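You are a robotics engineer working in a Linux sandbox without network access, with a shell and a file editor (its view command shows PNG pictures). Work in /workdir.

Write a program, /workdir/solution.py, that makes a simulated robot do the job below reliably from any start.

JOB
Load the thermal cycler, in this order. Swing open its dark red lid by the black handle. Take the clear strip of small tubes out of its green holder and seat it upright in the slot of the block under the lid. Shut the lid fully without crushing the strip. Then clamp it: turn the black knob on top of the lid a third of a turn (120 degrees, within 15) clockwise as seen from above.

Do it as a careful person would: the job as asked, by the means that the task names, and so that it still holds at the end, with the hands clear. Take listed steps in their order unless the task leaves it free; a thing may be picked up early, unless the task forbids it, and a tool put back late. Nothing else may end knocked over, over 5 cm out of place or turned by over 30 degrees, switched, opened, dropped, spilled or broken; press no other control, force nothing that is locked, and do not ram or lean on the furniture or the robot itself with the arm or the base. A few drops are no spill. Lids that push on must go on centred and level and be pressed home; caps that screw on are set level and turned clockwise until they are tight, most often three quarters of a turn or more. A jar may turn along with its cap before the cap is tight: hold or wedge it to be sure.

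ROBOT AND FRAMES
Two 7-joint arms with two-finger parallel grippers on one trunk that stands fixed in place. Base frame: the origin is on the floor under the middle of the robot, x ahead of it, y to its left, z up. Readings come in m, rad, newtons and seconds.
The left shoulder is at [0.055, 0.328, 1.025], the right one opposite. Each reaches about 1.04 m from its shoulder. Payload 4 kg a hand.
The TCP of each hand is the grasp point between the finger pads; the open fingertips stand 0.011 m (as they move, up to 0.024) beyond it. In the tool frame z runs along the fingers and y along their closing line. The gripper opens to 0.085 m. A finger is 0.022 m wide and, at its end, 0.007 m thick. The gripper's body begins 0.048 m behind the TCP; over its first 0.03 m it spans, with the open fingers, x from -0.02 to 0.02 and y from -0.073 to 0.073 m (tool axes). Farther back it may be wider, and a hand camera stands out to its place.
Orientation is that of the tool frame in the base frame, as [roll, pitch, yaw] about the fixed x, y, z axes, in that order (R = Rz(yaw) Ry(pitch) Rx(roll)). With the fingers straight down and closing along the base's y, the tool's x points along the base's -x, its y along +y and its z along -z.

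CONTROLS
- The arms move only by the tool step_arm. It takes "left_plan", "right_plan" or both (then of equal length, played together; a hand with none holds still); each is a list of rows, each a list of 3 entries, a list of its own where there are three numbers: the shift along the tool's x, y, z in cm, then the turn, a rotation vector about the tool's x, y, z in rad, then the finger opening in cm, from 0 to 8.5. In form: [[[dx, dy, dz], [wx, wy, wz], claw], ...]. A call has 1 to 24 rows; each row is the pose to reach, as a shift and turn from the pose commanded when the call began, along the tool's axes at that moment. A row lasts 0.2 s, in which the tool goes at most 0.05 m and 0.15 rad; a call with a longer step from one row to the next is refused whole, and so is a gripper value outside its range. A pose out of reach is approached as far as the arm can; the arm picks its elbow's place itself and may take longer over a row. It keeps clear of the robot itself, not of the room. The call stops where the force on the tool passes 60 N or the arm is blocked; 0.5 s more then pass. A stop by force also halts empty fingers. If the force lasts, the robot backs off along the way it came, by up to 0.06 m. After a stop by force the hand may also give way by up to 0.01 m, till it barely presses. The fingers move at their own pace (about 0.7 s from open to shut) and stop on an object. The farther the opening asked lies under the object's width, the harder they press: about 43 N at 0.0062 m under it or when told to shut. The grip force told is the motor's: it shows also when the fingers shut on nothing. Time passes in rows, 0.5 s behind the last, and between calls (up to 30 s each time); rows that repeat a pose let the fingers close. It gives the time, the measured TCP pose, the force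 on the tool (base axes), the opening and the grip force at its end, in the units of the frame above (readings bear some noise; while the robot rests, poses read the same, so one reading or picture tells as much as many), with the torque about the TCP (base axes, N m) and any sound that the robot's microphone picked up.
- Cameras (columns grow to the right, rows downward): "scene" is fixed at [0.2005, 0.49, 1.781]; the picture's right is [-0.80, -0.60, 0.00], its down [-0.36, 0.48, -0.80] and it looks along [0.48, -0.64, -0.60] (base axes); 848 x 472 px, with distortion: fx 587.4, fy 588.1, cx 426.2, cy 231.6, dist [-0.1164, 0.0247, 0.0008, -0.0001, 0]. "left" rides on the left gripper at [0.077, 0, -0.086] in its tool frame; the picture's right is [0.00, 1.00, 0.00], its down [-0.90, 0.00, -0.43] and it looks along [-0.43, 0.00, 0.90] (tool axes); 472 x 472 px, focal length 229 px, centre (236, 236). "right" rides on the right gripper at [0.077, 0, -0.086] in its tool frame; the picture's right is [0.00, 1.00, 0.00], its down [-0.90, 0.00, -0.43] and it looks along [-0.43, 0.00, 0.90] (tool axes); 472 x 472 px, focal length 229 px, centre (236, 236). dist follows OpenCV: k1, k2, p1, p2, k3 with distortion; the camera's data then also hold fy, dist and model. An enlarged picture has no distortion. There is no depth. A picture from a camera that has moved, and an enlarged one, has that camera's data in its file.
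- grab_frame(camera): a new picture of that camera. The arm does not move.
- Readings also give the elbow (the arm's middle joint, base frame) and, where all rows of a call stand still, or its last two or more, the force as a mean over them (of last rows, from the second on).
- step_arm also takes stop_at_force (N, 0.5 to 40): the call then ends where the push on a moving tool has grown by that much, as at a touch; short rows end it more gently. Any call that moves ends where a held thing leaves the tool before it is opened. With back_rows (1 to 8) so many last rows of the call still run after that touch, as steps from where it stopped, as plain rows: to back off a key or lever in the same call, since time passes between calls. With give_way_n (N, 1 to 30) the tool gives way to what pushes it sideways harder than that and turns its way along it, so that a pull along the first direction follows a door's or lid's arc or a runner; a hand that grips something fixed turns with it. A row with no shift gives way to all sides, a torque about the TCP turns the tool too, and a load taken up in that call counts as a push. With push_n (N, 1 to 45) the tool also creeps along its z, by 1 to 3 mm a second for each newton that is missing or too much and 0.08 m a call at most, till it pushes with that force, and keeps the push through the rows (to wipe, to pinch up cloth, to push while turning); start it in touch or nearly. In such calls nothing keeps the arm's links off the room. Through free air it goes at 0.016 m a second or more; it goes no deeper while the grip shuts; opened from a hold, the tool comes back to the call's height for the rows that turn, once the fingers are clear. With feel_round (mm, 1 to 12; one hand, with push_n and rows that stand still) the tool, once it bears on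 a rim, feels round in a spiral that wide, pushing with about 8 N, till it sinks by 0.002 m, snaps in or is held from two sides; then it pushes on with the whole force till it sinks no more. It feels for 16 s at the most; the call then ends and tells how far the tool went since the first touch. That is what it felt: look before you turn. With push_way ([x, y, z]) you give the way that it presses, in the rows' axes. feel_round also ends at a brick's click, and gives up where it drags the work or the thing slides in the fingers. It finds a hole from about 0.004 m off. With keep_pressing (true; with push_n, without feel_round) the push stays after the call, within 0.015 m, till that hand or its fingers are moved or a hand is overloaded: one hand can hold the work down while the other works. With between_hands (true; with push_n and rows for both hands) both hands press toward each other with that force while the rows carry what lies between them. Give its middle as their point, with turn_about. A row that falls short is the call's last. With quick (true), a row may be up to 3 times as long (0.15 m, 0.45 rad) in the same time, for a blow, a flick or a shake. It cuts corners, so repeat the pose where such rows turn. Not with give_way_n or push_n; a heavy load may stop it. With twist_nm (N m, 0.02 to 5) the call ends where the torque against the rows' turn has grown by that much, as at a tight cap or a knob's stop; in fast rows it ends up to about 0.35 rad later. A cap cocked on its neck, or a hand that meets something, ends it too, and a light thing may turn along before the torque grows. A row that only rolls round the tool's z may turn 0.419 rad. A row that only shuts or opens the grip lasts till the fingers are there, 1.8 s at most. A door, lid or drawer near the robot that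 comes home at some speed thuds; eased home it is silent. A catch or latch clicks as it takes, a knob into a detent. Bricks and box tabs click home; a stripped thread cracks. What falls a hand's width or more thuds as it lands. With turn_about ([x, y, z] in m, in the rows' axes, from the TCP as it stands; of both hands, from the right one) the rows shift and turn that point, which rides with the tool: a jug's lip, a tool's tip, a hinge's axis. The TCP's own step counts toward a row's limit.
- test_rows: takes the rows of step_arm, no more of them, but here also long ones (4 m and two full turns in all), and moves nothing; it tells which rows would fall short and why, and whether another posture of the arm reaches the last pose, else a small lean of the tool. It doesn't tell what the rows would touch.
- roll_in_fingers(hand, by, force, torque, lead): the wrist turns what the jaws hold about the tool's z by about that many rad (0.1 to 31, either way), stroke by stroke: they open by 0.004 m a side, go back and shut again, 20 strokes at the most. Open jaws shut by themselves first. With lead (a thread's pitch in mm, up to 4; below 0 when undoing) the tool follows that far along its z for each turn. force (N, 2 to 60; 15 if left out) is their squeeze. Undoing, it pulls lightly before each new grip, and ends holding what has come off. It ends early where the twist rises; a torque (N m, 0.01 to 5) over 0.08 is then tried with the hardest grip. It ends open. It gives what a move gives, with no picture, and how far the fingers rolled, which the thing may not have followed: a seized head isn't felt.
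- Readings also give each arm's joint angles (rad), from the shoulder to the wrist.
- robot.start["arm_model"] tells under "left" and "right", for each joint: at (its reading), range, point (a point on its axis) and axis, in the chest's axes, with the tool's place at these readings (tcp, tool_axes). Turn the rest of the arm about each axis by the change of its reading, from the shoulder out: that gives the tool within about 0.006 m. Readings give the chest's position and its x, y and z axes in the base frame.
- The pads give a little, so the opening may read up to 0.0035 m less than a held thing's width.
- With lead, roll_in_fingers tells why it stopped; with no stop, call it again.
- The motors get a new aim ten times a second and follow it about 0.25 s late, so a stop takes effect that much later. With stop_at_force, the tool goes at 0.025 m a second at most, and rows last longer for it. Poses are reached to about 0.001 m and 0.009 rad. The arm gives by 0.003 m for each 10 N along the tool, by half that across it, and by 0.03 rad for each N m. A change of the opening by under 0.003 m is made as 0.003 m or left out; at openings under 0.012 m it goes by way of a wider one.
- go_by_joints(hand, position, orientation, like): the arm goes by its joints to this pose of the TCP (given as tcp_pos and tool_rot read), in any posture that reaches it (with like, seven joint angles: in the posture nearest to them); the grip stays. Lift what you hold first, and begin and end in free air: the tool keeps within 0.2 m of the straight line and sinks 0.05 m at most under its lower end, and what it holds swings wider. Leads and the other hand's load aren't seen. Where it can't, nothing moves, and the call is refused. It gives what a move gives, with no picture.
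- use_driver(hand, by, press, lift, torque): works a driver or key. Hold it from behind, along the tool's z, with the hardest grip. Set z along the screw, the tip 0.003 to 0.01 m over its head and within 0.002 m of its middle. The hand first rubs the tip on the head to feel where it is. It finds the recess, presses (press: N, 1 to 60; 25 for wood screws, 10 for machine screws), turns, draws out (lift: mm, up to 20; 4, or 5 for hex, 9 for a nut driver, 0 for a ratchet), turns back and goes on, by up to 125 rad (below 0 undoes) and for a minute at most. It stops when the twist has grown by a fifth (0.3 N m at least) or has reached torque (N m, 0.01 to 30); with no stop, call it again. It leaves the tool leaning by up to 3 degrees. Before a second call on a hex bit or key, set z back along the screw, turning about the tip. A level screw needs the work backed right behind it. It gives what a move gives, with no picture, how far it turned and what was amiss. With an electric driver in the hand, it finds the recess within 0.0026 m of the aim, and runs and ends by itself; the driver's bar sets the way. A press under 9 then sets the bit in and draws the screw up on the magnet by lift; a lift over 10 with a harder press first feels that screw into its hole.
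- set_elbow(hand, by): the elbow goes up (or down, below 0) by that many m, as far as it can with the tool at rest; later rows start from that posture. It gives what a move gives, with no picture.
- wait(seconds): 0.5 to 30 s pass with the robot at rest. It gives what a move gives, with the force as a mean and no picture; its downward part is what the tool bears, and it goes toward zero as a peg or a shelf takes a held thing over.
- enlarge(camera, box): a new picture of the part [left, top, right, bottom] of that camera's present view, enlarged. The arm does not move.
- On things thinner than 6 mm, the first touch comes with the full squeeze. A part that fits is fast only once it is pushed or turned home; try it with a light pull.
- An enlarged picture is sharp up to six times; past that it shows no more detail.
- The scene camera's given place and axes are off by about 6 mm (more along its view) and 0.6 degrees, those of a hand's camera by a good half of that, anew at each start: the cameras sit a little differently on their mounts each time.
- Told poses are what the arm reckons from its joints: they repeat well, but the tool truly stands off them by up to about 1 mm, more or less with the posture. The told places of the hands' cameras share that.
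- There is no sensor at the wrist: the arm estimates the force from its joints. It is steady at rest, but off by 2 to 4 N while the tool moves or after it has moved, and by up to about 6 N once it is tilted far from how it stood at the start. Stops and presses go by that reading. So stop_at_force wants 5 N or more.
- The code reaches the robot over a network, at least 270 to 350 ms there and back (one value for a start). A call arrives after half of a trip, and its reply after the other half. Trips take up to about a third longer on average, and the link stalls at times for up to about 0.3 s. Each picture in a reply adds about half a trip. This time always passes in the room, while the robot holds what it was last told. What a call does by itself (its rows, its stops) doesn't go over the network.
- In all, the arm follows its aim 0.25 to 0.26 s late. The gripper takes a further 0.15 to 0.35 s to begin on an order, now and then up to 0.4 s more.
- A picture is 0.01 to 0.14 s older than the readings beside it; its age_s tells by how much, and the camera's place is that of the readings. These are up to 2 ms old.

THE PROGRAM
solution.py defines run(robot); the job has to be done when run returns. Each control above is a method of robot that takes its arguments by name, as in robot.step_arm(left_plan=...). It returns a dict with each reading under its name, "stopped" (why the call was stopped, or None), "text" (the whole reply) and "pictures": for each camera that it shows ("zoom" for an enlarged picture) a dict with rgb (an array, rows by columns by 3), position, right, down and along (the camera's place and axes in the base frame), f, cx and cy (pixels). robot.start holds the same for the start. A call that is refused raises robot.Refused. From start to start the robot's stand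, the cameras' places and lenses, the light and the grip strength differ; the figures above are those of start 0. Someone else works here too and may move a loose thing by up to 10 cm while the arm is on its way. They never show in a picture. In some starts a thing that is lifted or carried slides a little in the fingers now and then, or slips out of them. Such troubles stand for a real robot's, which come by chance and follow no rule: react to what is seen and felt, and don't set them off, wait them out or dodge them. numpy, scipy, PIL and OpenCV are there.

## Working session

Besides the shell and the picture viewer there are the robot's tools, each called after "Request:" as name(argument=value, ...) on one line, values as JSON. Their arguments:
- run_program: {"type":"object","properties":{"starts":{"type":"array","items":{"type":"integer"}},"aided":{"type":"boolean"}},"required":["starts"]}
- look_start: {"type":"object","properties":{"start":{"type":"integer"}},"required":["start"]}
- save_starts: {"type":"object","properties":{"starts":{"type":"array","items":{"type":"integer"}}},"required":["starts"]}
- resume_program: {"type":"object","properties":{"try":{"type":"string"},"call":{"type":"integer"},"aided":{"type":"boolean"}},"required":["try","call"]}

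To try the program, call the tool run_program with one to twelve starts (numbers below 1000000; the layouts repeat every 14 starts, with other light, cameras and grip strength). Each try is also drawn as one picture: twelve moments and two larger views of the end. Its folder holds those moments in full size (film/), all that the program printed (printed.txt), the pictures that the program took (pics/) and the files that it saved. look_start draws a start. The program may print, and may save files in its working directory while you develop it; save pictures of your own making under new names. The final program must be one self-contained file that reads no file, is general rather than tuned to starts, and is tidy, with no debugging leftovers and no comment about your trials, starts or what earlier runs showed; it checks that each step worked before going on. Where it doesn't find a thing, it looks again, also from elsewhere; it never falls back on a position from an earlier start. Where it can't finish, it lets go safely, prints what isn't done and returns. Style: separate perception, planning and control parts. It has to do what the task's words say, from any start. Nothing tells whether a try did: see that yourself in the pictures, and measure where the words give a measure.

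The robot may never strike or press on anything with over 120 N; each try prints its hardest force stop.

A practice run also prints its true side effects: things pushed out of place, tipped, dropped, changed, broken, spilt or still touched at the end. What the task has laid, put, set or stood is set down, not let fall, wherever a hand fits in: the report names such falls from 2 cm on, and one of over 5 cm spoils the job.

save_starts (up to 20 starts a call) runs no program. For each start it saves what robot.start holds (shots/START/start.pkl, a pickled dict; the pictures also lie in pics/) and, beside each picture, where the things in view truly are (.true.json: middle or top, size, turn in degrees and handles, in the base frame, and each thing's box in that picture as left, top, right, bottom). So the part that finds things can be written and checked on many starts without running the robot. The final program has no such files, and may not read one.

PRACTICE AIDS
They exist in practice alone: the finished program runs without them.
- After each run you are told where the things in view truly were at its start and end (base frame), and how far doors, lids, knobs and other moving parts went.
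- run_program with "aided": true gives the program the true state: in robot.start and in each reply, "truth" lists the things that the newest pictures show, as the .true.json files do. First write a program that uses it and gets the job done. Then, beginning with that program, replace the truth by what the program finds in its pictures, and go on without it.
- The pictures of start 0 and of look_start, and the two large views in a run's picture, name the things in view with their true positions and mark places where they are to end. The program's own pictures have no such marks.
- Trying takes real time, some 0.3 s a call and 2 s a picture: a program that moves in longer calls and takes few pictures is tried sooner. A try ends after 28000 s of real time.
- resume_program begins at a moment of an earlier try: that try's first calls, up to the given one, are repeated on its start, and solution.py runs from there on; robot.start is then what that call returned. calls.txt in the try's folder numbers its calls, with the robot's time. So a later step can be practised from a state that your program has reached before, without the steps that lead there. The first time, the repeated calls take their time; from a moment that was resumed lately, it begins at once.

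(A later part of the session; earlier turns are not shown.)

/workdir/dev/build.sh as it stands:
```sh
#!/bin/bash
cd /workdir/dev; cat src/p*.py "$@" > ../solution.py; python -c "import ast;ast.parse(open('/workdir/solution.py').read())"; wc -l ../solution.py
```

```bash
cd /workdir/dev; cat src/p2_planning.py src/p3_control.py
```

```text
# ------------------------------------------------------------------------------ planning

LID_OPEN, KNOB_TURN = 76 * DEG, 120 * DEG
GRIP_PITCH = 30 * DEG
OPEN, FINGER_HALF_WIDTH = 0.085, 0.011
RIGHT_PARKING = np.array([0.30, -0.55, 1.18])
LEFT_ELBOW_OUT = [-1.87, -0.31, -2.18, 1.4, 0.06, 0.83, -0.45]
LEFT_SHOULDER = np.array([0.055, 0.328, 1.025])
WRIST, WRIST_REACH, WRIST_NEAREST, WRIST_TURN = -0.31 * Z, 0.725, 0.25, 150 * DEG
LIFT = 0.03

Move = namedtuple("Move", "effort grip width goal")


def tool_axes(pitch, heading=0.0, roll=0.0):
    """Fingers pointing down by pitch. With no roll they close sideways and the camera is on top."""
    return turn(heading * Z) @ turn((np.pi / 2 + pitch) * Y) @ turn((np.pi + roll) * Z)


EASY_AXES = tool_axes(55 * DEG, -15 * DEG)


def backed(tool, distance):
    return tool @ Pose(-distance * Z)


def between(start, end, stride):
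    """Poses on the straight way from start to end, at most stride and 0.12 rad apart."""
    way = start.way_to(end)
    count = max(1, int(np.ceil(max(np.linalg.norm(way[:3]) / stride, np.linalg.norm(way[3:]) / 0.12))))
    return [start.nudged(way * k / count) for k in range(1, count + 1)]


def bearing(point):
    """The heading from the shoulder to a point."""
    return np.arctan2(*(point - LEFT_SHOULDER)[1::-1])


def turned_away(thing):
    """A thing that looks the same from both sides, with its x pointing away from the shoulder."""
    return thing if thing.R[:2, 0] @ (thing.p - LEFT_SHOULDER)[:2] > 0 else thing @ Pose.level([0, 0, 0], np.pi)


def surveys():
    """High poses from which the hand camera covers the bench."""
    return [Pose([0.55, y, 1.30], tool_axes(35 * DEG, heading * DEG))
            for y, heading in ((0.15, 0), (0.0, -25), (-0.15, -35), (0.35, 15))]


def aimed_at(point, axes, distance, mount):
    """The tool's pose at which its camera has the point in the middle of its view."""
    return Pose(point - axes @ mount(distance * Z), axes)


def lid_views(knob, mount):
    """Poses round the shut lid that differ enough to tell how the camera sits on the hand."""
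    return [aimed_at(knob - 0.04 * X, tool_axes(pitch * DEG, heading * DEG, roll * DEG), distance, mount)
            for pitch, heading, roll, distance in
            ((35, 15, 0, 0.26), (35, -35, 0, 0.26), (45, -10, -75, 0.28), (40, 0, 90, 0.28))]


def looking_at(point, heading, back, up):
    return Pose.level(point, heading) @ Pose([-back, 0, up], tool_axes(GRIP_PITCH))


def handle_grip(cycler, angle):
    """One finger over the handle and one under it. The bar rolls between them as the lid swings."""
    axes = cycler.R @ tool_axes(15 * DEG - 0.2 * angle, 0, np.pi / 2)
    return backed(Pose(lid_pose(cycler, angle)(HANDLE), axes), 0.006)


def lid_swing(cycler, start, end):
    count = int(np.clip(abs(end - start) / (0.5 * DEG), 1, 24))
    return [handle_grip(cycler, angle) for angle in np.linspace(start, end, count + 1)[1:]]


def knob_grip(knob, heading):
    return Pose.level(knob, heading) @ Pose([-0.006, 0, 0.0255], tool_axes(28 * DEG))


def fingertip(opening):
    """How far the fingertips, which swing on links, stand beyond the TCP."""
    return np.sqrt(0.057 ** 2 - (opening / 2 - 0.0052) ** 2) - 0.032


def opening_for(width):
    return min(width + 0.02, OPEN)


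def hand_points(width):
    """Points on the outside of the hand round a thing of this width, in the tool's frame."""
    span, ring = opening_for(width) / 2, np.arange(0, 360, 30) * DEG
    tips = product(np.linspace(-1, 1, 3) * FINGER_HALF_WIDTH, (width / 2, span + 0.007), [fingertip(width)])
    fingers = product((-0.013, 0.013), [span + 0.01], [-0.005])
    links = product((-0.016, 0.016), [span + 0.022], [-0.026])
    body = product((-0.023, 0.023), (0, 0.025, 0.05, 0.076), (-0.046, -0.078))
    camera = [[0.097, 0.022, -0.072], [0.115, 0.022, -0.105], [0.092, 0.045, -0.15], [-0.067, 0.02, -0.11]]
    half = np.array([*tips, *fingers, *links, *body, *camera])
    wrist = [[0.05 * np.cos(a), 0.05 * np.sin(a), z] for a in ring for z in (-0.10, -0.16, -0.23, -0.31)]
    return np.r_[half, half * [1, -1, 1], wrist]


def effort(tools):
    """Small for poses that are easy to take and to lift from, and infinite for those out of reach."""
    wrists = tools.p + tools.R @ WRIST
    stretch = np.linalg.norm(wrists + LIFT * Z - LEFT_SHOULDER, axis=-1) / WRIST_REACH
    crowding = WRIST_NEAREST / np.maximum(wrists[..., 0], 0.01)
    twist = np.arccos(np.clip((np.sum(EASY_AXES * tools.R, axis=(-2, -1)) - 1) / 2, -1, 1)) / WRIST_TURN
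    flatness = tools.R[..., 2, 2] - EASY_AXES[2, 2]
    total = stretch ** 12 + crowding ** 12 + twist ** 4 + flatness ** 2
    return np.where((stretch < 1) & (crowding < 1) & (twist < 1), total, np.inf)


class Terrain:
    """The heights of the bench, the open cycler and the holder, and the ways over them."""

    def __init__(self, cycler, block, holder):
        self.cycler, self.block = cycler, block
        self.bench = cycler.p[2] + BENCH_LEVEL
        self.side = np.sign(cycler.inverse()(holder.p)[1])
        self.boxes = [(cycler @ Pose(CONTROLS_TOP), CONTROLS_HALF), (block, BLOCK_HALF),
                      (holder, HOLDER_RIM_HALF), (holder.shifted(-SLOT_DEPTH * Z), HOLDER_HALF)]

    def heights(self, points, margin=0.0):
        """The highest ground within a margin of each point."""
        x, y, _ = self.cycler.inverse()(points).T
        x, over_body = x + margin, np.abs(y) < BODY_HALF_WIDTH + margin
        top = np.where(x > OPEN_LID_FRONT, 0.25, DECK_LEVEL + np.minimum(x - DECK_FRONT, 0)) + self.cycler.p[2]
        heights = np.where(over_body & (x > BODY_FRONT) & (x < BODY_BACK + 2 * margin), top, self.bench)
        for box, half in self.boxes:
            over_box = np.all(np.abs(box.inverse()(points)[..., :2]) < half + margin, axis=-1)
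            heights = np.where(over_box, np.maximum(heights, box.p[2]), heights)
        return heights

    def gap(self, points, margin=0.0):
        return np.min(points[..., 2] - self.heights(points, margin))

    def under(self, point):
        return np.r_[point[:2], self.heights(point)]

    def settled(self, strip):
        """A seen strip as it rests on the ground: square to the level if it is nearly so and lies lower."""
        steepest = max(np.r_[strip.R.T, -strip.R.T], key=lambda axis: axis[2])
        middle = Pose(-STRIP_HEIGHT / 2 * Z)
        poses = [strip]
        if steepest[2] > np.cos(20 * DEG):
            poses.append(Pose((strip @ middle).p, turn(np.cross(steepest, Z)) @ strip.R) @ middle.inverse())
        lowest = min((pose.shifted(-self.gap(pose(STRIP_POINTS)) * Z) for pose in poses),
                     key=lambda pose: pose(middle.p)[2])
        return lowest if abs(lowest(middle.p)[2] - strip(middle.p)[2]) < 0.007 else strip

    def viewpoint(self, spot, pitch, aside, mount):
        """A pose that looks at a spot from well above all that stands on the bench."""
        tools = [aimed_at(spot, tool_axes(pitch + steeper * DEG, bearing(spot) + aside), distance, mount)
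                 for steeper in (0, 10, -10, 20) for distance in np.arange(0.28, 0.45, 0.02)]
        return max(tools, key=lambda tool: (
            tool.p[2] > self.bench + 0.14 and self.gap(tool(hand_points(OPEN)), 0.02) > 0.04, effort(tool) < np.inf))

    def search_spots(self, near):
        """Places to look for a fallen strip: under a point first, then farther and farther from it."""
        places = [(-0.05, 0), (-0.29, 0)] + list(product((-0.29, -0.14, 0.0), (-0.40, -0.24, 0.24)))
        spots = [self.under(self.cycler([x, -self.side * y, 0])) for x, y in places]
        return [self.under(near)] + sorted(spots, key=lambda spot: np.linalg.norm((spot - near)[:2]))

    def route(self, poses, body, clearance):
        """Through the poses, as high as the body's points need, the wrist keeping within its turn."""
        keys = [np.r_[pose.p, rotation_vector(EASY_AXES.T @ pose.R)] for pose in poses]
        rows = [keys[0]]
        for start, end in zip(keys, keys[1:]):
            count = np.linalg.norm((end - start).reshape(2, 3), axis=1) / [0.025, 0.1]
            rows.extend(np.linspace(start, end, int(count.max()) + 2)[1:])
        rows = [Pose(row[:3], EASY_AXES @ turn(row[3:])) for row in rows]
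        lack = np.array([max(clearance - self.gap(row(body), clearance), 0) for row in rows])
        order = np.arange(len(rows))
        rises = np.max(lack - 0.012 * np.abs(order[:, None] - order), axis=1)
        return [row.shifted(rise * Z) for row, rise in zip(rows, rises)] + poses[-1:]

    def carry_route(self, start, goal, held, width):
        """Low over the bench, and up to the deck or down from it beside the cycler, clear of its controls."""
        low, high = sorted((self.cycler.inverse()(strip.p) for strip in (start, goal)), key=lambda place: place[2])
        lane, places = self.side * 0.24, []
        if low[2] < DECK_LEVEL < high[2]:
            places = [[low[0], lane, low[2]], [-0.13, lane, 0.01]][::1 if start.p[2] < goal.p[2] else -1]
        ways = [self.cycler @ Pose(place, tool_axes(GRIP_PITCH)) @ Pose(-held.p) for place in places]
        return self.route([start @ held.inverse(), *ways, goal @ held.inverse()],
                          np.r_[hand_points(width), held(STRIP_POINTS)], 0.012)

    def resting_places(self):
        """Free level places near the robot where the strip can be laid or stood for a new grip."""
        attitudes = [turn(yaw * DEG * Z) @ turn(np.pi / 2 * Y) for yaw in range(0, 360, 15)]
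        attitudes += [turn(yaw * DEG * Z) for yaw in (-30, 0)]
        for place, axes in product(((-0.30, 0.02, BENCH_LEVEL), (-0.30, 0.10, BENCH_LEVEL), (-0.08, 0, DECK_LEVEL)),
                                   attitudes):
            ground = self.cycler(np.multiply(place, [1, self.side, 1]))
            strip = Pose(ground, axes) @ Pose(STRIP_HEIGHT / 2 * Z)
            strip = strip.shifted((ground[2] - strip(STRIP_POINTS)[:, 2].min()) * Z)
            if self.gap(strip(STRIP_POINTS), 0.015) > -0.001:
                yield strip


def strip_grips(strip):
    """Grips across each level axis of the strip, with the lowest corner of the pads well down on it."""
    down = min(0.014, (STRIP_THICKNESS / 2 - 0.001) / max(abs(strip.R[2, 0]), 0.01))
    middle, top = -STRIP_HEIGHT / 2 * Z, -0.002 * Z
    holds = [(Y, STRIP_LENGTH, top), (Y, STRIP_LENGTH, middle)]
    holds += [(axis, width, point + aside * Y) for aside in (-0.022, 0, 0.022)
              for axis, width, point in ((Z, STRIP_HEIGHT, middle), (X, STRIP_THICKNESS, top))]
    for (axis, width, point), sign in product(holds, (1, -1)):
        closing = sign * strip.R @ axis
        if abs(closing[2]) < 0.5:
            up = unit(Z - closing[2] * closing)
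            for pitch in np.arange(30, 151, 5) * DEG:
                along = np.cos(pitch) * np.cross(closing, up) - np.sin(pitch) * up
                axes = np.c_[np.cross(closing, along), closing, along]
                corner = [-np.copysign(FINGER_HALF_WIDTH, axes[2, 0]), 0, fingertip(width)]
                yield Pose(strip(point) - down * up - axes @ corner, axes), width


def best_move(strip, goals, terrain):
    """The easiest way to bring the strip to one of the goals, each a pose and the effort left there. Or None."""
    hands = {width: hand_points(width) for width in (STRIP_LENGTH, STRIP_HEIGHT, STRIP_THICKNESS)}
    grips = [(grip, width) for grip, width in strip_grips(strip)
             if effort(grip) < np.inf and terrain.gap(grip(hands[width]), 0.002) > -0.001]
    if not grips:
        return None
    takes = Pose([grip.p for grip, _ in grips], [grip.R for grip, _ in grips])
    moves = []
    for (goal, rest), flip in product(goals, (0, np.pi)):
        goal = goal @ Pose.level([0, 0, 0], flip)
        puts = goal @ strip.inverse() @ takes
        off_pitch = 20 * goal.R[2, 2] * (puts.R[:, 2, 2] + np.sin(GRIP_PITCH)) ** 2
        totals = effort(takes) + effort(puts) + off_pitch + rest
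        moves += [Move(total, *grip, goal) for total, grip in zip(totals, grips) if total < np.inf]
    for move in sorted(moves, key=lambda move: move.effort):
        if terrain.gap((move.goal @ strip.inverse() @ move.grip)(hands[move.width]), 0.004) > -0.004:
            return move
    return None


def next_move(strip, terrain):
    """The first of the fewest moves that seat the strip in the block, or None."""
    goals = [(seated_in(terrain.block), 0)]
    for regrips in range(3):
        if regrips:
            sequels = [(place, best_move(place, goals, terrain)) for place in terrain.resting_places()]
            goals = [(place, sequel.effort) for place, sequel in sequels if sequel]
        move = best_move(strip, goals, terrain)
        if move:
            return move
    return None


# ------------------------------------------------------------------------------- control

class Hand:
    """One arm with its gripper and camera."""

    def __init__(self, robot, side):
        self.robot, self.side, self.reply = robot, side, robot.start
        self.claw = OPEN
        self.lens = View(robot.start["pictures"][side])
        self.mount = self.pose.inverse() @ self.lens.told
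        self.mount_error = np.zeros(6)

    def reading(self, name):
        return self.reply[f"{self.side}_{name}"]

    @property
    def pose(self):
        return Pose(self.reading("tcp_pos"), Rotation.from_euler("xyz", self.reading("tool_rot")).as_matrix())

    def is_at(self, pose):
        way = self.pose.way_to(pose)
        return np.linalg.norm(way[:3]) < 0.012 and np.linalg.norm(way[3:]) < 0.08

    def holds(self, width):
        return self.reading("gripper_force") > 5 and abs(self.reading("gripper_width") - width) < 0.004

    def step(self, ways, **stops):
        plan = [[(100 * way[:3]).tolist(), way[3:].tolist(), 100 * self.claw] for way in ways]
        self.reply = self.robot.step_arm(**{f"{self.side}_plan": plan}, **stops)

    def follow(self, poses, stride=0.04, **stops):
        """Move through the poses. False if the arm was stopped or fell short."""
        rows = [row for start, end in zip([self.pose] + poses, poses) for row in between(start, end, stride)]
        for first in range(0, len(rows), 24):
            self.step([self.pose.way_to(row) for row in rows[first:first + 24]], **stops)
            if self.reply["stopped"] or not self.is_at(rows[first:first + 24][-1]):
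                return False
        return True

    def go(self, *poses, claw=None, stride=0.04):
        """Move through free air as far as the arm reaches, the fingers going to a new opening on the way."""
        self.claw = self.claw if claw is None else claw
        if not self.follow(list(poses), stride) and self.reply["stopped"]:
            raise Unfinished(self.reply["stopped"])

    def feel_to(self, pose, force, stride=0.01):
        """Move gently. False if something was touched first."""
        return self.follow([pose], stride, stop_at_force=force)

    def swing_to(self, pose, posture):
        self.reply = self.robot.go_by_joints(hand=self.side, position=pose.p.tolist(), like=list(posture),
                                             orientation=Rotation.from_matrix(pose.R).as_euler("xyz").tolist())
        if self.reply["stopped"]:
            raise Unfinished(self.reply["stopped"])

    def set_claw(self, opening):
        self.claw = opening
        self.step([np.zeros(6)])

    def look(self, point=None, radius=None):
        """The camera's whole view, or the part of it round a point, enlarged."""
        if point is None:
            return View(self.robot.grab_frame(camera=self.side)["pictures"][self.side], self.mount_error)
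        self.lens.camera = (self.pose @ self.mount).nudged(self.mount_error)
        size = min(self.lens.grey.shape)
        half = int(np.clip(radius * self.lens.pixels_per_metre(point), size / 12, size / 2))
        u, v = np.clip(self.lens.project(point), half, size - half).astype(int).tolist()
        reply = self.robot.enlarge(camera=self.side, box=[u - half, v - half, u + half, v + half])
        return View(reply["pictures"]["zoom"], self.mount_error)
```

```bash
cd /workdir/dev; cat src/p4_job.py; cat rec.py hook.py e7.py
```

```text
# ----------------------------------------------------------------------------------- job

class Job:
    """The steps of the job. Each looks, acts and checks its result, or raises Unfinished."""

    def __init__(self, robot):
        self.robot = robot
        self.hand = Hand(robot, "left")
        self.cycler = self.block = self.holder = None
        self.held = self.width = None  # The strip's pose in the tool's frame, and its width between the fingers.

    @property
    def bench(self):
        return self.cycler.p[2] + BENCH_LEVEL

    @property
    def terrain(self):
        return Terrain(self.cycler, self.block, self.holder)

    def scene(self):
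        return View(self.robot.grab_frame(camera="scene")["pictures"]["scene"])

    def rise(self):
        """Straight up, to where the hand is clear of all but the open lid."""
        lack = self.cycler.p[2] + 0.02 - self.hand.pose.p[2]
        if lack > 0.01:
            self.hand.go(self.hand.pose.shifted(lack * Z))

    def find_cycler(self):
        hand, right = self.hand, Hand(self.robot, "right")
        right.go(Pose(RIGHT_PARKING, right.pose.R))
        hand.swing_to(surveys()[0], LEFT_ELBOW_OUT)
        for survey in surveys() * 2:
            if not hand.is_at(survey):
                hand.go(survey)
            knob = find_knob(hand.look())
            if knob is None:
                continue
            views = []
            for pose in lid_views(knob, hand.mount):
                hand.go(pose)
                views.append(hand.look(knob - 0.04 * X, 0.135))
            found = locate_cycler(views)
            if found:
                self.cycler, hand.mount_error = found
                return
        raise Unfinished("the cycler was not found")

    # The lid

    def see_lid(self, expected):
        for angle in (expected, LID_OPEN / 2, LID_OPEN, 0):
            self.hand.go(backed(handle_grip(self.cycler, angle), 0.10), claw=0.028)
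            measured = measure_lid(self.hand.look(lid_pose(self.cycler, angle)(HANDLE), 0.09), self.cycler)
            if measured is not None:
                return measured
        raise Unfinished("the lid's handle was not found")

    def swing_lid(self, start, end):
        """Take the handle, swing the lid, let go and tell how far it then stands open."""
        hand, cycler = self.hand, self.cycler
        grip = handle_grip(cycler, start)
        hand.go(backed(grip, 0.04))
        hand.feel_to(grip, 10)
        hand.set_claw(0.004)
        if hand.holds(2 * HANDLE_RADIUS):
            near = max(end, min(start, 4 * DEG))
            if hand.follow(lid_swing(cycler, start, near)) and end < near:
                hand.follow(lid_swing(cycler, near, end), stop_at_force=15)
        hand.set_claw(0.028)
        hand.go(backed(hand.pose, 0.04), stride=0.02)
        return self.see_lid(max(end, 0))

    def open_lid(self):
        angle = self.see_lid(0)
        for _ in range(3):
            angle = self.swing_lid(angle, LID_OPEN)
            if angle > LID_OPEN - 6 * DEG:
                return
        raise Unfinished("the lid does not stay open")

    def shut_lid(self):
        angle = self.see_lid(LID_OPEN)
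        for _ in range(3):
            angle = self.swing_lid(angle, -1.5 * DEG)
            if angle < 0.8 * DEG:
                return
        raise Unfinished("the lid does not shut under a gentle push")

    # Finding the strip

    def travel(self, pose, claw=OPEN):
        """Take the empty hand to a pose, over the open cycler and the holder."""
        self.hand.go(*self.terrain.route([self.hand.pose, pose], hand_points(OPEN), 0.02), claw=claw)

    def find_block(self):
        slot = self.cycler(BLOCK_TOP)
        for heading, back, up in ((0, 0.08, 0.10), (-20, 0.06, 0.07), (20, 0.10, 0.12)):
            self.hand.go(looking_at(slot, self.cycler.yaw + heading * DEG, back, up), claw=OPEN)
            block = locate_block(self.hand.look(slot, 0.075), self.cycler)
            if block:
                self.hand.go(self.hand.pose.shifted(-0.12 * self.cycler.R[:, 0]))
                return block
        raise Unfinished("the block was not found")

    def see_holder_near(self, point):
        """The holder's pose if it is whole in view from over this point, else None."""
        self.rise()
        self.hand.go(looking_at(np.r_[point[:2], self.bench], 0, 0.05, 0.20), claw=OPEN)
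        for guess, whole in green_patches(self.hand.look(), self.bench):
            holder = whole and locate_holder(self.hand.look(guess.p, 0.085), guess)
            if holder:
                return turned_away(holder)
        return None

    def find_holder(self):
        def views():
            yield self.hand.look()
            yield self.scene()
            for survey in surveys():
                self.rise()
                self.hand.go(survey)
                yield self.hand.look()

        for view in views():
            for patch, _ in green_patches(view, self.bench)[:2]:
                holder = self.see_holder_near(patch.p)
                if holder:
                    return holder
        raise Unfinished("the green holder was not found")

    def strip_in_holder(self):
        """Go close over the holder, which may have been moved meanwhile. The strip's pose, or None."""
        for _ in range(5):
            self.travel(looking_at(self.holder.p, self.holder.yaw, 0.005, 0.065))
            view = self.hand.look(self.holder.p, 0.075)
            expected, seen = self.holder, locate_holder(view, self.holder)
            self.holder = seen or self.see_holder_near(expected.p) or self.find_holder()
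            if np.linalg.norm(self.holder.p - expected.p) < 0.004:
                return locate_strip(view, seated_in(self.holder))
        raise Unfinished("the green holder does not stay in one place")

    def strip_on_block(self):
        """The pose of a strip that stands in the block's slot or on its rim, or None."""
        for back, up in ((0.0, 0.06), (0.03, 0.08)):
            self.travel(looking_at(self.block.p, self.block.yaw, back, up))
            view = self.hand.look(self.block.p, 0.07)
            for height in (0, SLOT_DEPTH):
                strip = locate_strip(view, seated_in(self.block).shifted(height * Z))
                if strip:
                    return strip
        return None

    def strip_near(self, spot):
        """The pose of a strip that lies or stands in the open near this spot, or None."""
        hand, terrain = self.hand, self.terrain
        self.travel(terrain.viewpoint(spot, 45 * DEG, 10 * DEG, hand.mount))
        row = find_tube_row(hand.look(spot, 0.14), spot + 0.008 * Z, 0.16)
        if row is None:
            return None
        views = [hand.look(row.p, 0.065)]
        for aside in (40, -20):
            self.travel(terrain.viewpoint(row.p, 25 * DEG, aside * DEG, hand.mount))
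            views.append(hand.look(row.p, 0.065))
        strip = locate_fallen_strip(views, row)
        return strip and terrain.settled(strip)

    def find_strip(self, near):
        """Search from a point outward. At the block and the holder, look into their slots too."""
        slots = [(self.block, self.strip_on_block), (self.holder, self.strip_in_holder)]
        for spot in self.terrain.search_spots(near):
            strip = self.strip_near(spot)
            for slot, look_into in slots:
                point, reach = (spot, 0.08) if strip is None else (strip.p, 0.03)
                if np.linalg.norm((point - slot.p)[:2]) < reach and (strip is None or is_upright(strip)):
                    strip = look_into() or strip
            if strip:
                return strip
        raise Unfinished("the strip was not found")

    # Moving the strip

    def still_holds(self):
        if not self.hand.holds(self.width):
            self.held = None
        return self.held is not None

    def see_held(self):
        """Note how the strip sits in the fingers now."""
        expected = self.hand.pose @ self.held
        strip = locate_strip(self.hand.look(expected.p, 0.06), expected)
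        if strip:
            slide = expected.way_to(strip)
            if abs(slide[4]) < 7 * DEG:
                slide[3:] /= 2  # Glints on the clear strip blur small turns.
            self.held = self.held.nudged(slide)

    def pick_up(self, strip, grip, width):
        """Take the strip and lift it clear. False if it is not in the fingers then."""
        hand = self.hand
        self.width = width
        self.travel(grip.shifted(LIFT * Z), opening_for(width))
        in_place = hand.feel_to(grip, 6)
        if in_place and stands_in(strip, self.holder):
            seen = locate_strip(hand.look(strip.p, 0.06), strip)
            in_place = seen and np.linalg.norm(seen.p - strip.p) < 0.003
        if in_place:
            hand.set_claw(width - 0.004)
            self.held = hand.pose.inverse() @ strip
        hand.follow([hand.pose.shifted(LIFT * Z)], stride=0.01)
        return self.still_holds()

    def carry_to(self, goal):
        """Bring the held strip to a pose. False if it is lost on the way."""
        hand = self.hand
        arrived = hand.follow(self.terrain.carry_route(hand.pose @ self.held, goal, self.held, self.width))
        if self.still_holds() and not arrived:
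            raise Unfinished(hand.reply["stopped"] or "the arm could not carry the strip on")
        return self.still_holds()

    def release(self):
        self.hand.set_claw(opening_for(self.width))
        self.held = None
        self.hand.go(self.hand.pose.shifted(LIFT * Z), stride=0.01)

    def put_down(self, goal):
        """Lower the held strip onto a level place till it touches, and let go."""
        if self.carry_to(goal.shifted(0.015 * Z)):
            self.hand.feel_to(self.hand.pose.shifted(-0.022 * Z), 5, stride=0.002)
            self.release()

    def seat(self, goal):
        """Lower the held strip into the slot, feeling for it to both sides, and let go. False if it is lost."""
        hand = self.hand

        def holding_at(aside, height):
            return goal @ Pose([aside, 0, height]) @ self.held.inverse()

        self.see_held()
        if not self.carry_to(goal.shifted(LIFT * Z)):
            return False
        self.see_held()
        for aside in (0, 0.002, -0.002, 0.004, -0.004):
            hand.follow([holding_at(aside, 0.02)])
            if not self.still_holds():
                return False
            self.see_held()
            hand.follow([holding_at(aside, 0.015)])
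            hand.feel_to(holding_at(aside, -0.003), 6, stride=0.002)
            if goal.inverse()((hand.pose @ self.held).p)[2] < SLOT_DEPTH / 2:
                break
        self.release()
        return True

    def load_strip(self):
        """Bring the strip into the block from wherever it is, by way of new grips if it has slipped or fallen."""
        self.block = self.find_block()
        self.holder = self.find_holder()
        strip = self.strip_in_holder() or self.find_strip(self.holder.p)
        for _ in range(12):
            move = next_move(strip, self.terrain)
            if move is None:
                raise Unfinished("the strip lies where the hand cannot take it")
            released_in_block = False
            if self.pick_up(strip, move.grip, move.width):
                if stands_in(move.goal, self.block):
                    released_in_block = self.seat(move.goal)
                else:
                    self.put_down(move.goal)
            strip = released_in_block and self.strip_on_block() or self.find_strip(self.hand.pose.p)
            if stands_in(strip, self.block):
                return
        raise Unfinished("the strip could not be seated")

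    # The knob

    def see_knob(self):
        for heading, back, up in ((0, 0.03, 0.075), (-25, 0.06, 0.09), (15, 0.08, 0.12)):
            self.hand.go(looking_at(self.cycler.p, self.cycler.yaw + heading * DEG, back, up), claw=0.065)
            knob = measure_knob(self.hand.look(self.cycler.p, 0.06), self.cycler)
            if knob:
                return knob
        raise Unfinished("the knob's pointer was not found")

    def clamp_lid(self):
        hand = self.hand
        hand.go(hand.pose.shifted(0.08 * Z))
        first = knob = self.see_knob()
        for stroke in range(6):
            rest = wrap(KNOB_TURN - (first.yaw - knob.yaw))
            if abs(rest) < 5 * DEG or stroke == 5:
                break
            start = self.cycler.yaw + 15 * DEG
            headings = np.linspace(start, start - np.clip(rest - 1.5 * DEG, -15 * DEG, 62 * DEG), 15)
            grips = [knob_grip(self.cycler.p, heading) for heading in headings]
            hand.go(grips[0].shifted(0.03 * Z))
            hand.feel_to(grips[0], 8)
            hand.set_claw(2 * KNOB_RADIUS - 0.009)
            if hand.holds(2 * KNOB_RADIUS):
                hand.follow(grips[1:])
            hand.set_claw(0.065)
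            hand.go(hand.pose.shifted(0.035 * Z), stride=0.02)
            knob = self.see_knob()
        if abs(rest) > 12 * DEG:
            raise Unfinished(f"the knob is {rest / DEG:.0f} degrees short of its third of a turn")

    def withdraw(self):
        self.hand.go(self.hand.pose.shifted(0.03 * Z - 0.15 * X))

    def let_go(self):
        """Set down a held strip, open the fingers and draw them back."""
        hand = self.hand
        if self.held is not None and self.still_holds():
            height = self.terrain.gap((hand.pose @ self.held)(STRIP_POINTS))
            hand.feel_to(hand.pose.shifted(-(height + 0.005) * Z), 5, stride=0.004)
        hand.set_claw(opening_for(hand.reading("gripper_width")))
        hand.feel_to(backed(hand.pose, 0.05), 10)


def run(robot):
    job = Job(robot)
    steps = [("find the cycler", job.find_cycler), ("open the lid", job.open_lid), ("seat the strip", job.load_strip),
             ("shut the lid", job.shut_lid), ("turn the knob", job.clamp_lid), ("clear the hand", job.withdraw)]
    for done, (_, step) in enumerate(steps):
        try:
            step()
        except (Unfinished, robot.Refused) as reason:
            print(f"Stopped: {reason}. Not done: {', '.join(name for name, _ in steps[done:])}.")
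            job.let_go()
            return
    print("The strip is seated, and the lid is shut and clamped.")


# ---- development recorder (never part of the final file)
import pickle as _pk, sys as _sys, builtins as _bi, traceback as _tb
np.set_printoptions(precision=1, suppress=True, linewidth=200)
def _log(*a):
    with open('log.txt','a') as f: _bi.print(*a, file=f)
def _where():
    f=_sys._getframe(2); names=[]
    while f:
        if isinstance(f.f_locals.get('self'),Job) and not f.f_code.co_name.startswith('<'): names.append(f.f_code.co_name)
        f=f.f_back
    return '/'.join(names[::-1])
class _Rec:
    def __init__(s,robot): s._r=robot; s.start=robot.start; s.Refused=robot.Refused; s.n=0; s.shots=[]; s.last=robot.start
    def __getattr__(s,name):
        def call(**kw):
            s.n+=1; w=_where()
            if '_hook' in globals(): kw=_hook(s,name,w,kw) or kw
            try: rep=getattr(s._r,name)(**kw)
            except s.Refused as e:
                _log(s.n,w,name,'REFUSED',e); raise
            if rep.get('pictures') and name in('grab_frame','enlarge'):
                cam=list(rep['pictures'])[0]
                s.shots.append(dict(tag=f'{s.n} {w}',n=s.n,cam=kw['camera'],pic=rep['pictures'][cam],truth=rep.get('truth'),last={k:v for k,v in s.last.items() if k.startswith(('left','right'))}))
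                tr=[(t['centre'],t['yaw'],t['tilt']) for t in rep.get('truth') or [] if t['name']=='reaction tube strip']
                _log(s.n,w,name,kw['camera'],*tr)
            elif 'left_tcp_pos' in rep:
                s.last=rep; k='right' if ('right_plan' in kw or kw.get('hand')=='right') else 'left'
                ex=[l for l in rep['text'].split('\n') if l.startswith('heard')]
                _log(s.n,w,k[0],'t%.0f'%rep['time_s'],np.array(rep[k+'_tcp_pos'])*1000,'F',np.array(rep[k+'_wrist_force']),'Tz %.2f'%rep[k+'_torque'][2],'w %.1f'%(rep[k+'_gripper_width']*1000),rep[k+'_gripper_force'],(rep['stopped'] or '')[:32],*ex)
            else: _log(s.n,w,name,rep.get('text','')[:200])
            return rep
        return call
def _show(v):
    if isinstance(v,Pose): return f'{v.p*1000} r{Rotation.from_matrix(v.R).as_rotvec()/DEG}'
    if isinstance(v,Move): return f'MOVE w{v.width} e{v.effort:.2f} grip {v.grip.p*1000} z{v.grip.R[:,2]} x{v.grip.R[:,0]} goal {v.goal.p*1000} up{v.goal.R[:,2]}'
    if isinstance(v,(tuple,list)): return '('+', '.join(_show(x) for x in v)+')'
    if isinstance(v,np.ndarray): return str(v*1000)
    if isinstance(v,float): return '%.1f deg'%(v/DEG)
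    return str(v)
def _spy(name):
    f=globals()[name]
    def g(*a,**k):
        r=f(*a,**k); _log('     =',name,_show(r)); return r
    globals()[name]=g
for _n in ('locate_cycler','measure_lid','measure_knob','locate_block','locate_holder','locate_strip','find_tube_row','locate_fallen_strip','next_move'):
    if _n in globals(): _spy(_n)
_settled=Terrain.settled
def _s2(self,st):
    r=_settled(self,st); _log('     = settled middle',r(-0.015*Z)*1000,'up',np.round(r.R[:,2],2).tolist(),'from',st(-0.015*Z)*1000,np.round(st.R[:,2],2).tolist()); return r
Terrain.settled=_s2
_run=run
def run(robot):
    r=_Rec(robot)
    try: _run(r)
    finally: _pk.dump(r.shots,open('shots.pkl','wb'))

# ---- development only: let the strip go at some point of a carry
_H=dict(rng=None,drops=0,lift=None)
def _hook(rec,name,where,kw):
    if _H['rng'] is None:
        _H['rng']=np.random.default_rng(int(abs(rec.start['pictures']['scene']['position'][0])*1e5)+_SEED)
        _H['at']=_H['rng'].uniform(*_WHEN)
    if name!='step_arm' or 'left_plan' not in kw or _H['drops']>=_DROPS or not where.endswith('carry_to'): return
    plan=kw['left_plan']; P=np.array([[0,0,0]]+[r[0] for r in plan])/100
    d=np.cumsum(np.linalg.norm(np.diff(P,axis=0),axis=1))
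    if d[-1]<_H['at']: _H['at']-=d[-1]; return
    row=int(np.argmax(d>=_H['at']))
    kw['left_plan']=[[r[0],r[1],r[2] if i<row-2 else 8.5] for i,r in enumerate(plan[:row+1])]
    _log('##### DROP at row',row,'of',len(plan))
    _H['drops']+=1; _H['at']=_H['rng'].uniform(*_WHEN)
    return kw

_SEED,_WHEN,_DROPS=2,(0.02,0.16),3
def _stop(self): raise Unfinished('dev end')
Job.shut_lid=_stop
```

```bash
cd /workdir/dev; ./build.sh rec.py; cat lg2
```

```text
1227 ../solution.py
#!/bin/bash
# short log of the strip phase: lg2 run
awk '/load_strip/{on=1} on' /workdir/runs/$1/log.txt | grep -v 'locate_holder\|locate_block\|locate_fallen\|find_tube_row \[' | awk '/strip_near enlarge/{t=$0; next} /settled/{print t} /travel l/ && !/force|block/{next} {print}' | sed 's/load_strip\///; s/enlarge left//; s/Tz [-0-9.]* //; s/  */ /g' | cut -c1-150
```

Request:
run_program(starts=[6,11,25,14], aided=true)

```text
start 6: the program ran to its end; ended at 152 s after 78 calls; force stops 0; side effects: none; picture: runs/016_start6/film.png
truly, at the start (base frame, m): cycler lid middle [0.849, 0.09, 1.078], turned to -0.0 degrees (shut 0.0, open 95.0); reaction tube strip middle [0.56, -0.15, 0.929], turned -90.0 degrees; cycler clamp knob middle [0.85, 0.09, 1.108], turned to 0.0 degrees (shut 0.0, open 120.0); cuvette middle [0.59, 0.332, 0.939], turned -90.0 degrees; cuvette middle [0.59, 0.368, 0.939], turned -90.0 degrees; cuvette middle [0.59, 0.296, 0.939], turned -90.0 degrees; cuvette middle [0.59, 0.404, 0.939], turned -90.0 degrees; cuvette rack middle [0.59, 0.35, 0.921], turned -90.0 degrees; strip holder middle [0.56, -0.15, 0.917], turned -90.0 degrees; cycler cycles dial middle [0.643, 0.17, 0.981], turned to 0.0 degrees (shut 0.0, open 120.0); photometer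 power switch middle [0.646, 0.53, 0.97], turned to 7.0 degrees (shut -7.0, open 7.0); gel tank volts dial middle [0.72, -0.475, 0.985], turned to 0.0 degrees (shut 0.0, open 120.0); gel tank lid middle [0.745, -0.35, 0.976], turned to -0.0 degrees (shut 0.0, open 105.0); gel tank run button middle [0.72, -0.54, 0.978], slid to -0.0 (shut 0.0, open 0.004)
truly, at the end (base frame, m): cycler lid middle [0.849, 0.09, 1.078], turned to -0.0 degrees (shut 0.0, open 95.0); reaction tube strip middle [0.839, 0.09, 1.058], turned -90.0 degrees; cycler block top [0.84, 0.09, 1.043], turned -90.0 degrees; cycler clamp knob middle [0.85, 0.09, 1.108], turned to 120.0 degrees (shut 0.0, open 120.0); cycler start button middle [0.652, 0.095, 0.98], slid to -0.0 (shut 0.0, open 0.004); cycler stop button middle [0.652, 0.045, 0.98], slid to -0.0 (shut 0.0, open 0.004); cycler cycles dial middle [0.643, 0.17, 0.981], turned to 0.0 degrees (shut 0.0, open 120.0); cycler power switch middle [0.653, -0.008, 0.983], turned to 7.0 degrees (shut -7.0, open 7.0); thermal cycler middle [0.81, 0.09, 0.982], turned -90.0 degrees; strip holder middle [0.56, -0.15, 0.917], turned -90.0 degrees; tip box lid middle [0.9, 0.3, 0.962], turned -82.0 degrees; glass beaker middle [0.85, -0.16, 0.965], turned -90.0 degrees; pipette tip box middle [0.9, 0.3, 0.936], turned -82.0 degrees; gel tray middle [0.59, -0.71, 0.925], turned -90.0 degrees
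truly, parts that move: cycler lid turns from 0 (shut) to 95 (open) degrees: -0 at the start, -0 to 77.8 on the way, -0 at the end; cycler clamp knob turns from 0 (shut) to 120 (open) degrees: 0 at the start, 0 to 120 on the way, 120 at the end; cycler cycles dial turns from 0 (shut) to 120 (open) degrees: 0 at the start, 0 to 0 on the way, 0 at the end; photometer power switch turns from -7 (shut) to 7 (open) degrees: 7 at the start, 7 to 7 on the way, 7 at the end; gel tank volts dial turns from 0 (shut) to 120 (open) degrees: 0 at the start, 0 to 0 on the way, 0 at the end; gel tank lid turns from 0 (shut) to 105 (open) degrees: -0 at the start, -0 to -0 on the way, -0 at the end; gel tank run button slides from 0 (shut) to 4 (open) mm: -0 at the start, -0 to -0 on the way, -0 at the end; cycler start button slides from 0 (shut) to 4 (open) mm: -0 at the start, -0 to -0 on the way, -0 at the end
The strip is seated, and the lid is shut and clamped.

start 11: the program ran to its end; ended at 164 s after 84 calls; force stops 0; side effects: none; picture: runs/016_start11/film.png
truly, at the start (base frame, m): cycler lid middle [0.899, 0.14, 1.078], turned to -0.0 degrees (shut 0.0, open 95.0); reaction tube strip middle [0.61, -0.1, 0.929], turned -90.0 degrees; cycler clamp knob middle [0.9, 0.14, 1.108], turned to 0.0 degrees (shut 0.0, open 120.0); cuvette middle [0.64, 0.346, 0.939], turned -90.0 degrees; cuvette middle [0.64, 0.382, 0.939], turned -90.0 degrees; cuvette middle [0.64, 0.418, 0.939], turned -90.0 degrees; cuvette rack middle [0.64, 0.4, 0.921], turned -90.0 degrees; cuvette middle [0.64, 0.454, 0.939], turned -90.0 degrees; cycler cycles dial middle [0.693, 0.22, 0.981], turned to 0.0 degrees (shut 0.0, open 120.0); strip holder middle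 [0.61, -0.1, 0.917], turned -90.0 degrees; cycler start button middle [0.702, 0.145, 0.98], slid to -0.0 (shut 0.0, open 0.004); gel tank volts dial middle [0.77, -0.425, 0.985], turned to 0.0 degrees (shut 0.0, open 120.0); cycler stop button middle [0.702, 0.095, 0.98], slid to -0.0 (shut 0.0, open 0.004); gel tank lid middle [0.795, -0.3, 0.976], turned to -0.0 degrees (shut 0.0, open 105.0)
truly, at the end (base frame, m): cycler lid middle [0.899, 0.14, 1.078], turned to -0.0 degrees (shut 0.0, open 95.0); reaction tube strip middle [0.89, 0.139, 1.058], turned -90.0 degrees; cycler block top [0.89, 0.14, 1.043], turned -90.0 degrees; cycler clamp knob middle [0.9, 0.14, 1.108], turned to 119.9 degrees (shut 0.0, open 120.0); cycler start button middle [0.702, 0.145, 0.98], slid to -0.0 (shut 0.0, open 0.004); cycler stop button middle [0.702, 0.095, 0.98], slid to -0.0 (shut 0.0, open 0.004); cycler cycles dial middle [0.693, 0.22, 0.981], turned to 0.0 degrees (shut 0.0, open 120.0); cycler power switch middle [0.703, 0.042, 0.983], turned to 7.0 degrees (shut -7.0, open 7.0); thermal cycler middle [0.86, 0.14, 0.982], turned -90.0 degrees; cuvette middle [0.64, 0.346, 0.939], turned -90.0 degrees; cuvette middle [0.64, 0.382, 0.939], turned -90.0 degrees; tip box lid middle [0.95, 0.35, 0.962], turned -82.0 degrees; strip holder middle [0.61, -0.1, 0.917], turned -90.0 degrees; cuvette middle [0.64, 0.418, 0.939], turned -90.0 degrees; cuvette rack middle [0.64, 0.4, 0.921], turned -90.0 degrees; glass beaker middle [0.9, -0.11, 0.965], turned -90.0 degrees
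truly, parts that move: cycler lid turns from 0 (shut) to 95 (open) degrees: -0 at the start, -0 to 78.1 on the way, -0 at the end; cycler clamp knob turns from 0 (shut) to 120 (open) degrees: 0 at the start, 0 to 119.9 on the way, 119.9 at the end; cycler cycles dial turns from 0 (shut) to 120 (open) degrees: 0 at the start, 0 to 0 on the way, 0 at the end; cycler start button slides from 0 (shut) to 4 (open) mm: -0 at the start, -0 to -0 on the way, -0 at the end; gel tank volts dial turns from 0 (shut) to 120 (open) degrees: 0 at the start, 0 to 0 on the way, 0 at the end; cycler stop button slides from 0 (shut) to 4 (open) mm: -0 at the start, -0 to -0 on the way, -0 at the end; gel tank lid turns from 0 (shut) to 105 (open) degrees: -0 at the start, -0 to -0 on the way, -0 at the end; cycler power switch turns from -7 (shut) to 7 (open) degrees: 7 at the start, 7 to 7 on the way, 7 at the end
The strip is seated, and the lid is shut and clamped.

start 25: the program ran to its end; ended at 155 s after 77 calls; force stops 0; side effects: none; picture: runs/016_start25/film.png
truly, at the start (base frame, m): cycler lid middle [0.899, 0.14, 1.078], turned to -0.0 degrees (shut 0.0, open 95.0); reaction tube strip middle [0.61, -0.1, 0.929], turned -90.0 degrees; cycler clamp knob middle [0.9, 0.14, 1.108], turned to 0.0 degrees (shut 0.0, open 120.0); cuvette middle [0.64, 0.346, 0.939], turned -90.0 degrees; cuvette middle [0.64, 0.382, 0.939], turned -90.0 degrees; cuvette middle [0.64, 0.418, 0.939], turned -90.0 degrees; cuvette rack middle [0.64, 0.4, 0.921], turned -90.0 degrees; cuvette middle [0.64, 0.454, 0.939], turned -90.0 degrees; cycler cycles dial middle [0.693, 0.22, 0.981], turned to 0.0 degrees (shut 0.0, open 120.0); strip holder middle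 [0.61, -0.1, 0.917], turned -90.0 degrees; cycler start button middle [0.702, 0.145, 0.98], slid to -0.0 (shut 0.0, open 0.004); gel tank volts dial middle [0.77, -0.425, 0.985], turned to 0.0 degrees (shut 0.0, open 120.0); cycler stop button middle [0.702, 0.095, 0.98], slid to -0.0 (shut 0.0, open 0.004); gel tank lid middle [0.795, -0.3, 0.976], turned to -0.0 degrees (shut 0.0, open 105.0)
truly, at the end (base frame, m): cycler lid middle [0.899, 0.14, 1.078], turned to -0.0 degrees (shut 0.0, open 95.0); reaction tube strip middle [0.89, 0.139, 1.058], turned -90.0 degrees; cycler block top [0.89, 0.14, 1.043], turned -90.0 degrees; cycler clamp knob middle [0.9, 0.14, 1.108], turned to 119.3 degrees (shut 0.0, open 120.0); cycler start button middle [0.702, 0.145, 0.98], slid to -0.0 (shut 0.0, open 0.004); cycler stop button middle [0.702, 0.095, 0.98], slid to -0.0 (shut 0.0, open 0.004); cycler cycles dial middle [0.693, 0.22, 0.981], turned to 0.0 degrees (shut 0.0, open 120.0); cycler power switch middle [0.703, 0.042, 0.983], turned to 7.0 degrees (shut -7.0, open 7.0); thermal cycler middle [0.86, 0.14, 0.982], turned -90.0 degrees; cuvette middle [0.64, 0.346, 0.939], turned -90.0 degrees; cuvette middle [0.64, 0.382, 0.939], turned -90.0 degrees; strip holder middle [0.61, -0.1, 0.917], turned -90.0 degrees; cuvette middle [0.64, 0.418, 0.939], turned -90.0 degrees; tip box lid middle [0.95, 0.35, 0.962], turned -82.0 degrees; cuvette rack middle [0.64, 0.4, 0.921], turned -90.0 degrees; glass beaker middle [0.9, -0.11, 0.965], turned -90.0 degrees
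truly, parts that move: cycler lid turns from 0 (shut) to 95 (open) degrees: -0 at the start, -0 to 77.6 on the way, -0 at the end; cycler clamp knob turns from 0 (shut) to 120 (open) degrees: 0 at the start, 0 to 119.3 on the way, 119.3 at the end; cycler cycles dial turns from 0 (shut) to 120 (open) degrees: 0 at the start, 0 to 0 on the way, 0 at the end; cycler start button slides from 0 (shut) to 4 (open) mm: -0 at the start, -0 to -0 on the way, -0 at the end; gel tank volts dial turns from 0 (shut) to 120 (open) degrees: 0 at the start, 0 to 0 on the way, 0 at the end; cycler stop button slides from 0 (shut) to 4 (open) mm: -0 at the start, -0 to -0 on the way, -0 at the end; gel tank lid turns from 0 (shut) to 105 (open) degrees: -0 at the start, -0 to -0 on the way, -0 at the end; cycler power switch turns from -7 (shut) to 7 (open) degrees: 7 at the start, 7 to 7 on the way, 7 at the end
The strip is seated, and the lid is shut and clamped.

start 14: the program ran to its end; ended at 167 s after 80 calls; force stops 0; side effects: none; picture: runs/016_start14/film.png
truly, at the start (base frame, m): cycler lid middle [0.849, 0.09, 1.078], turned to -0.0 degrees (shut 0.0, open 95.0); reaction tube strip middle [0.56, -0.15, 0.929], turned -90.0 degrees; cycler clamp knob middle [0.85, 0.09, 1.108], turned to 0.0 degrees (shut 0.0, open 120.0); cuvette middle [0.59, 0.332, 0.939], turned -90.0 degrees; cuvette middle [0.59, 0.368, 0.939], turned -90.0 degrees; cuvette middle [0.59, 0.296, 0.939], turned -90.0 degrees; cuvette middle [0.59, 0.404, 0.939], turned -90.0 degrees; cuvette rack middle [0.59, 0.35, 0.921], turned -90.0 degrees; strip holder middle [0.56, -0.15, 0.917], turned -90.0 degrees; cycler cycles dial middle [0.643, 0.17, 0.981],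 turned to 0.0 degrees (shut 0.0, open 120.0); cycler start button middle [0.652, 0.095, 0.98], slid to -0.0 (shut 0.0, open 0.004); gel tank volts dial middle [0.72, -0.475, 0.985], turned to 0.0 degrees (shut 0.0, open 120.0); gel tank lid middle [0.745, -0.35, 0.976], turned to -0.0 degrees (shut 0.0, open 105.0); cycler stop button middle [0.652, 0.045, 0.98], slid to -0.0 (shut 0.0, open 0.004); gel tank run button middle [0.72, -0.54, 0.978], slid to -0.0 (shut 0.0, open 0.004)
truly, at the end (base frame, m): cycler lid middle [0.849, 0.09, 1.078], turned to -0.0 degrees (shut 0.0, open 95.0); reaction tube strip middle [0.84, 0.09, 1.058], turned -89.0 degrees; cycler block top [0.84, 0.09, 1.043], turned -90.0 degrees; cycler clamp knob middle [0.85, 0.09, 1.108], turned to 119.9 degrees (shut 0.0, open 120.0); cycler start button middle [0.652, 0.095, 0.98], slid to -0.0 (shut 0.0, open 0.004); cycler stop button middle [0.652, 0.045, 0.98], slid to -0.0 (shut 0.0, open 0.004); cycler cycles dial middle [0.643, 0.17, 0.981], turned to 0.0 degrees (shut 0.0, open 120.0); cycler power switch middle [0.653, -0.008, 0.983], turned to 7.0 degrees (shut -7.0, open 7.0); thermal cycler middle [0.81, 0.09, 0.982], turned -90.0 degrees; tip box lid middle [0.9, 0.3, 0.962], turned -82.0 degrees; strip holder middle [0.56, -0.15, 0.917], turned -90.0 degrees; glass beaker middle [0.85, -0.16, 0.965], turned -90.0 degrees; pipette tip box middle [0.9, 0.3, 0.936], turned -82.0 degrees; gel tray middle [0.59, -0.71, 0.925], turned -90.0 degrees
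truly, parts that move: cycler lid turns from 0 (shut) to 95 (open) degrees: -0 at the start, -0 to 78.7 on the way, -0 at the end; cycler clamp knob turns from 0 (shut) to 120 (open) degrees: 0 at the start, 0 to 119.9 on the way, 119.9 at the end; cycler cycles dial turns from 0 (shut) to 120 (open) degrees: 0 at the start, 0 to 0 on the way, 0 at the end; cycler start button slides from 0 (shut) to 4 (open) mm: -0 at the start, -0 to -0 on the way, -0 at the end; gel tank volts dial turns from 0 (shut) to 120 (open) degrees: 0 at the start, 0 to 0 on the way, 0 at the end; gel tank lid turns from 0 (shut) to 105 (open) degrees: -0 at the start, -0 to -0 on the way, -0 at the end; cycler stop button slides from 0 (shut) to 4 (open) mm: -0 at the start, -0 to -0 on the way, -0 at the end; gel tank run button slides from 0 (shut) to 4 (open) mm: -0 at the start, -0 to -0 on the way, -0 at the end
The strip is seated, and the lid is shut and clamped.
```

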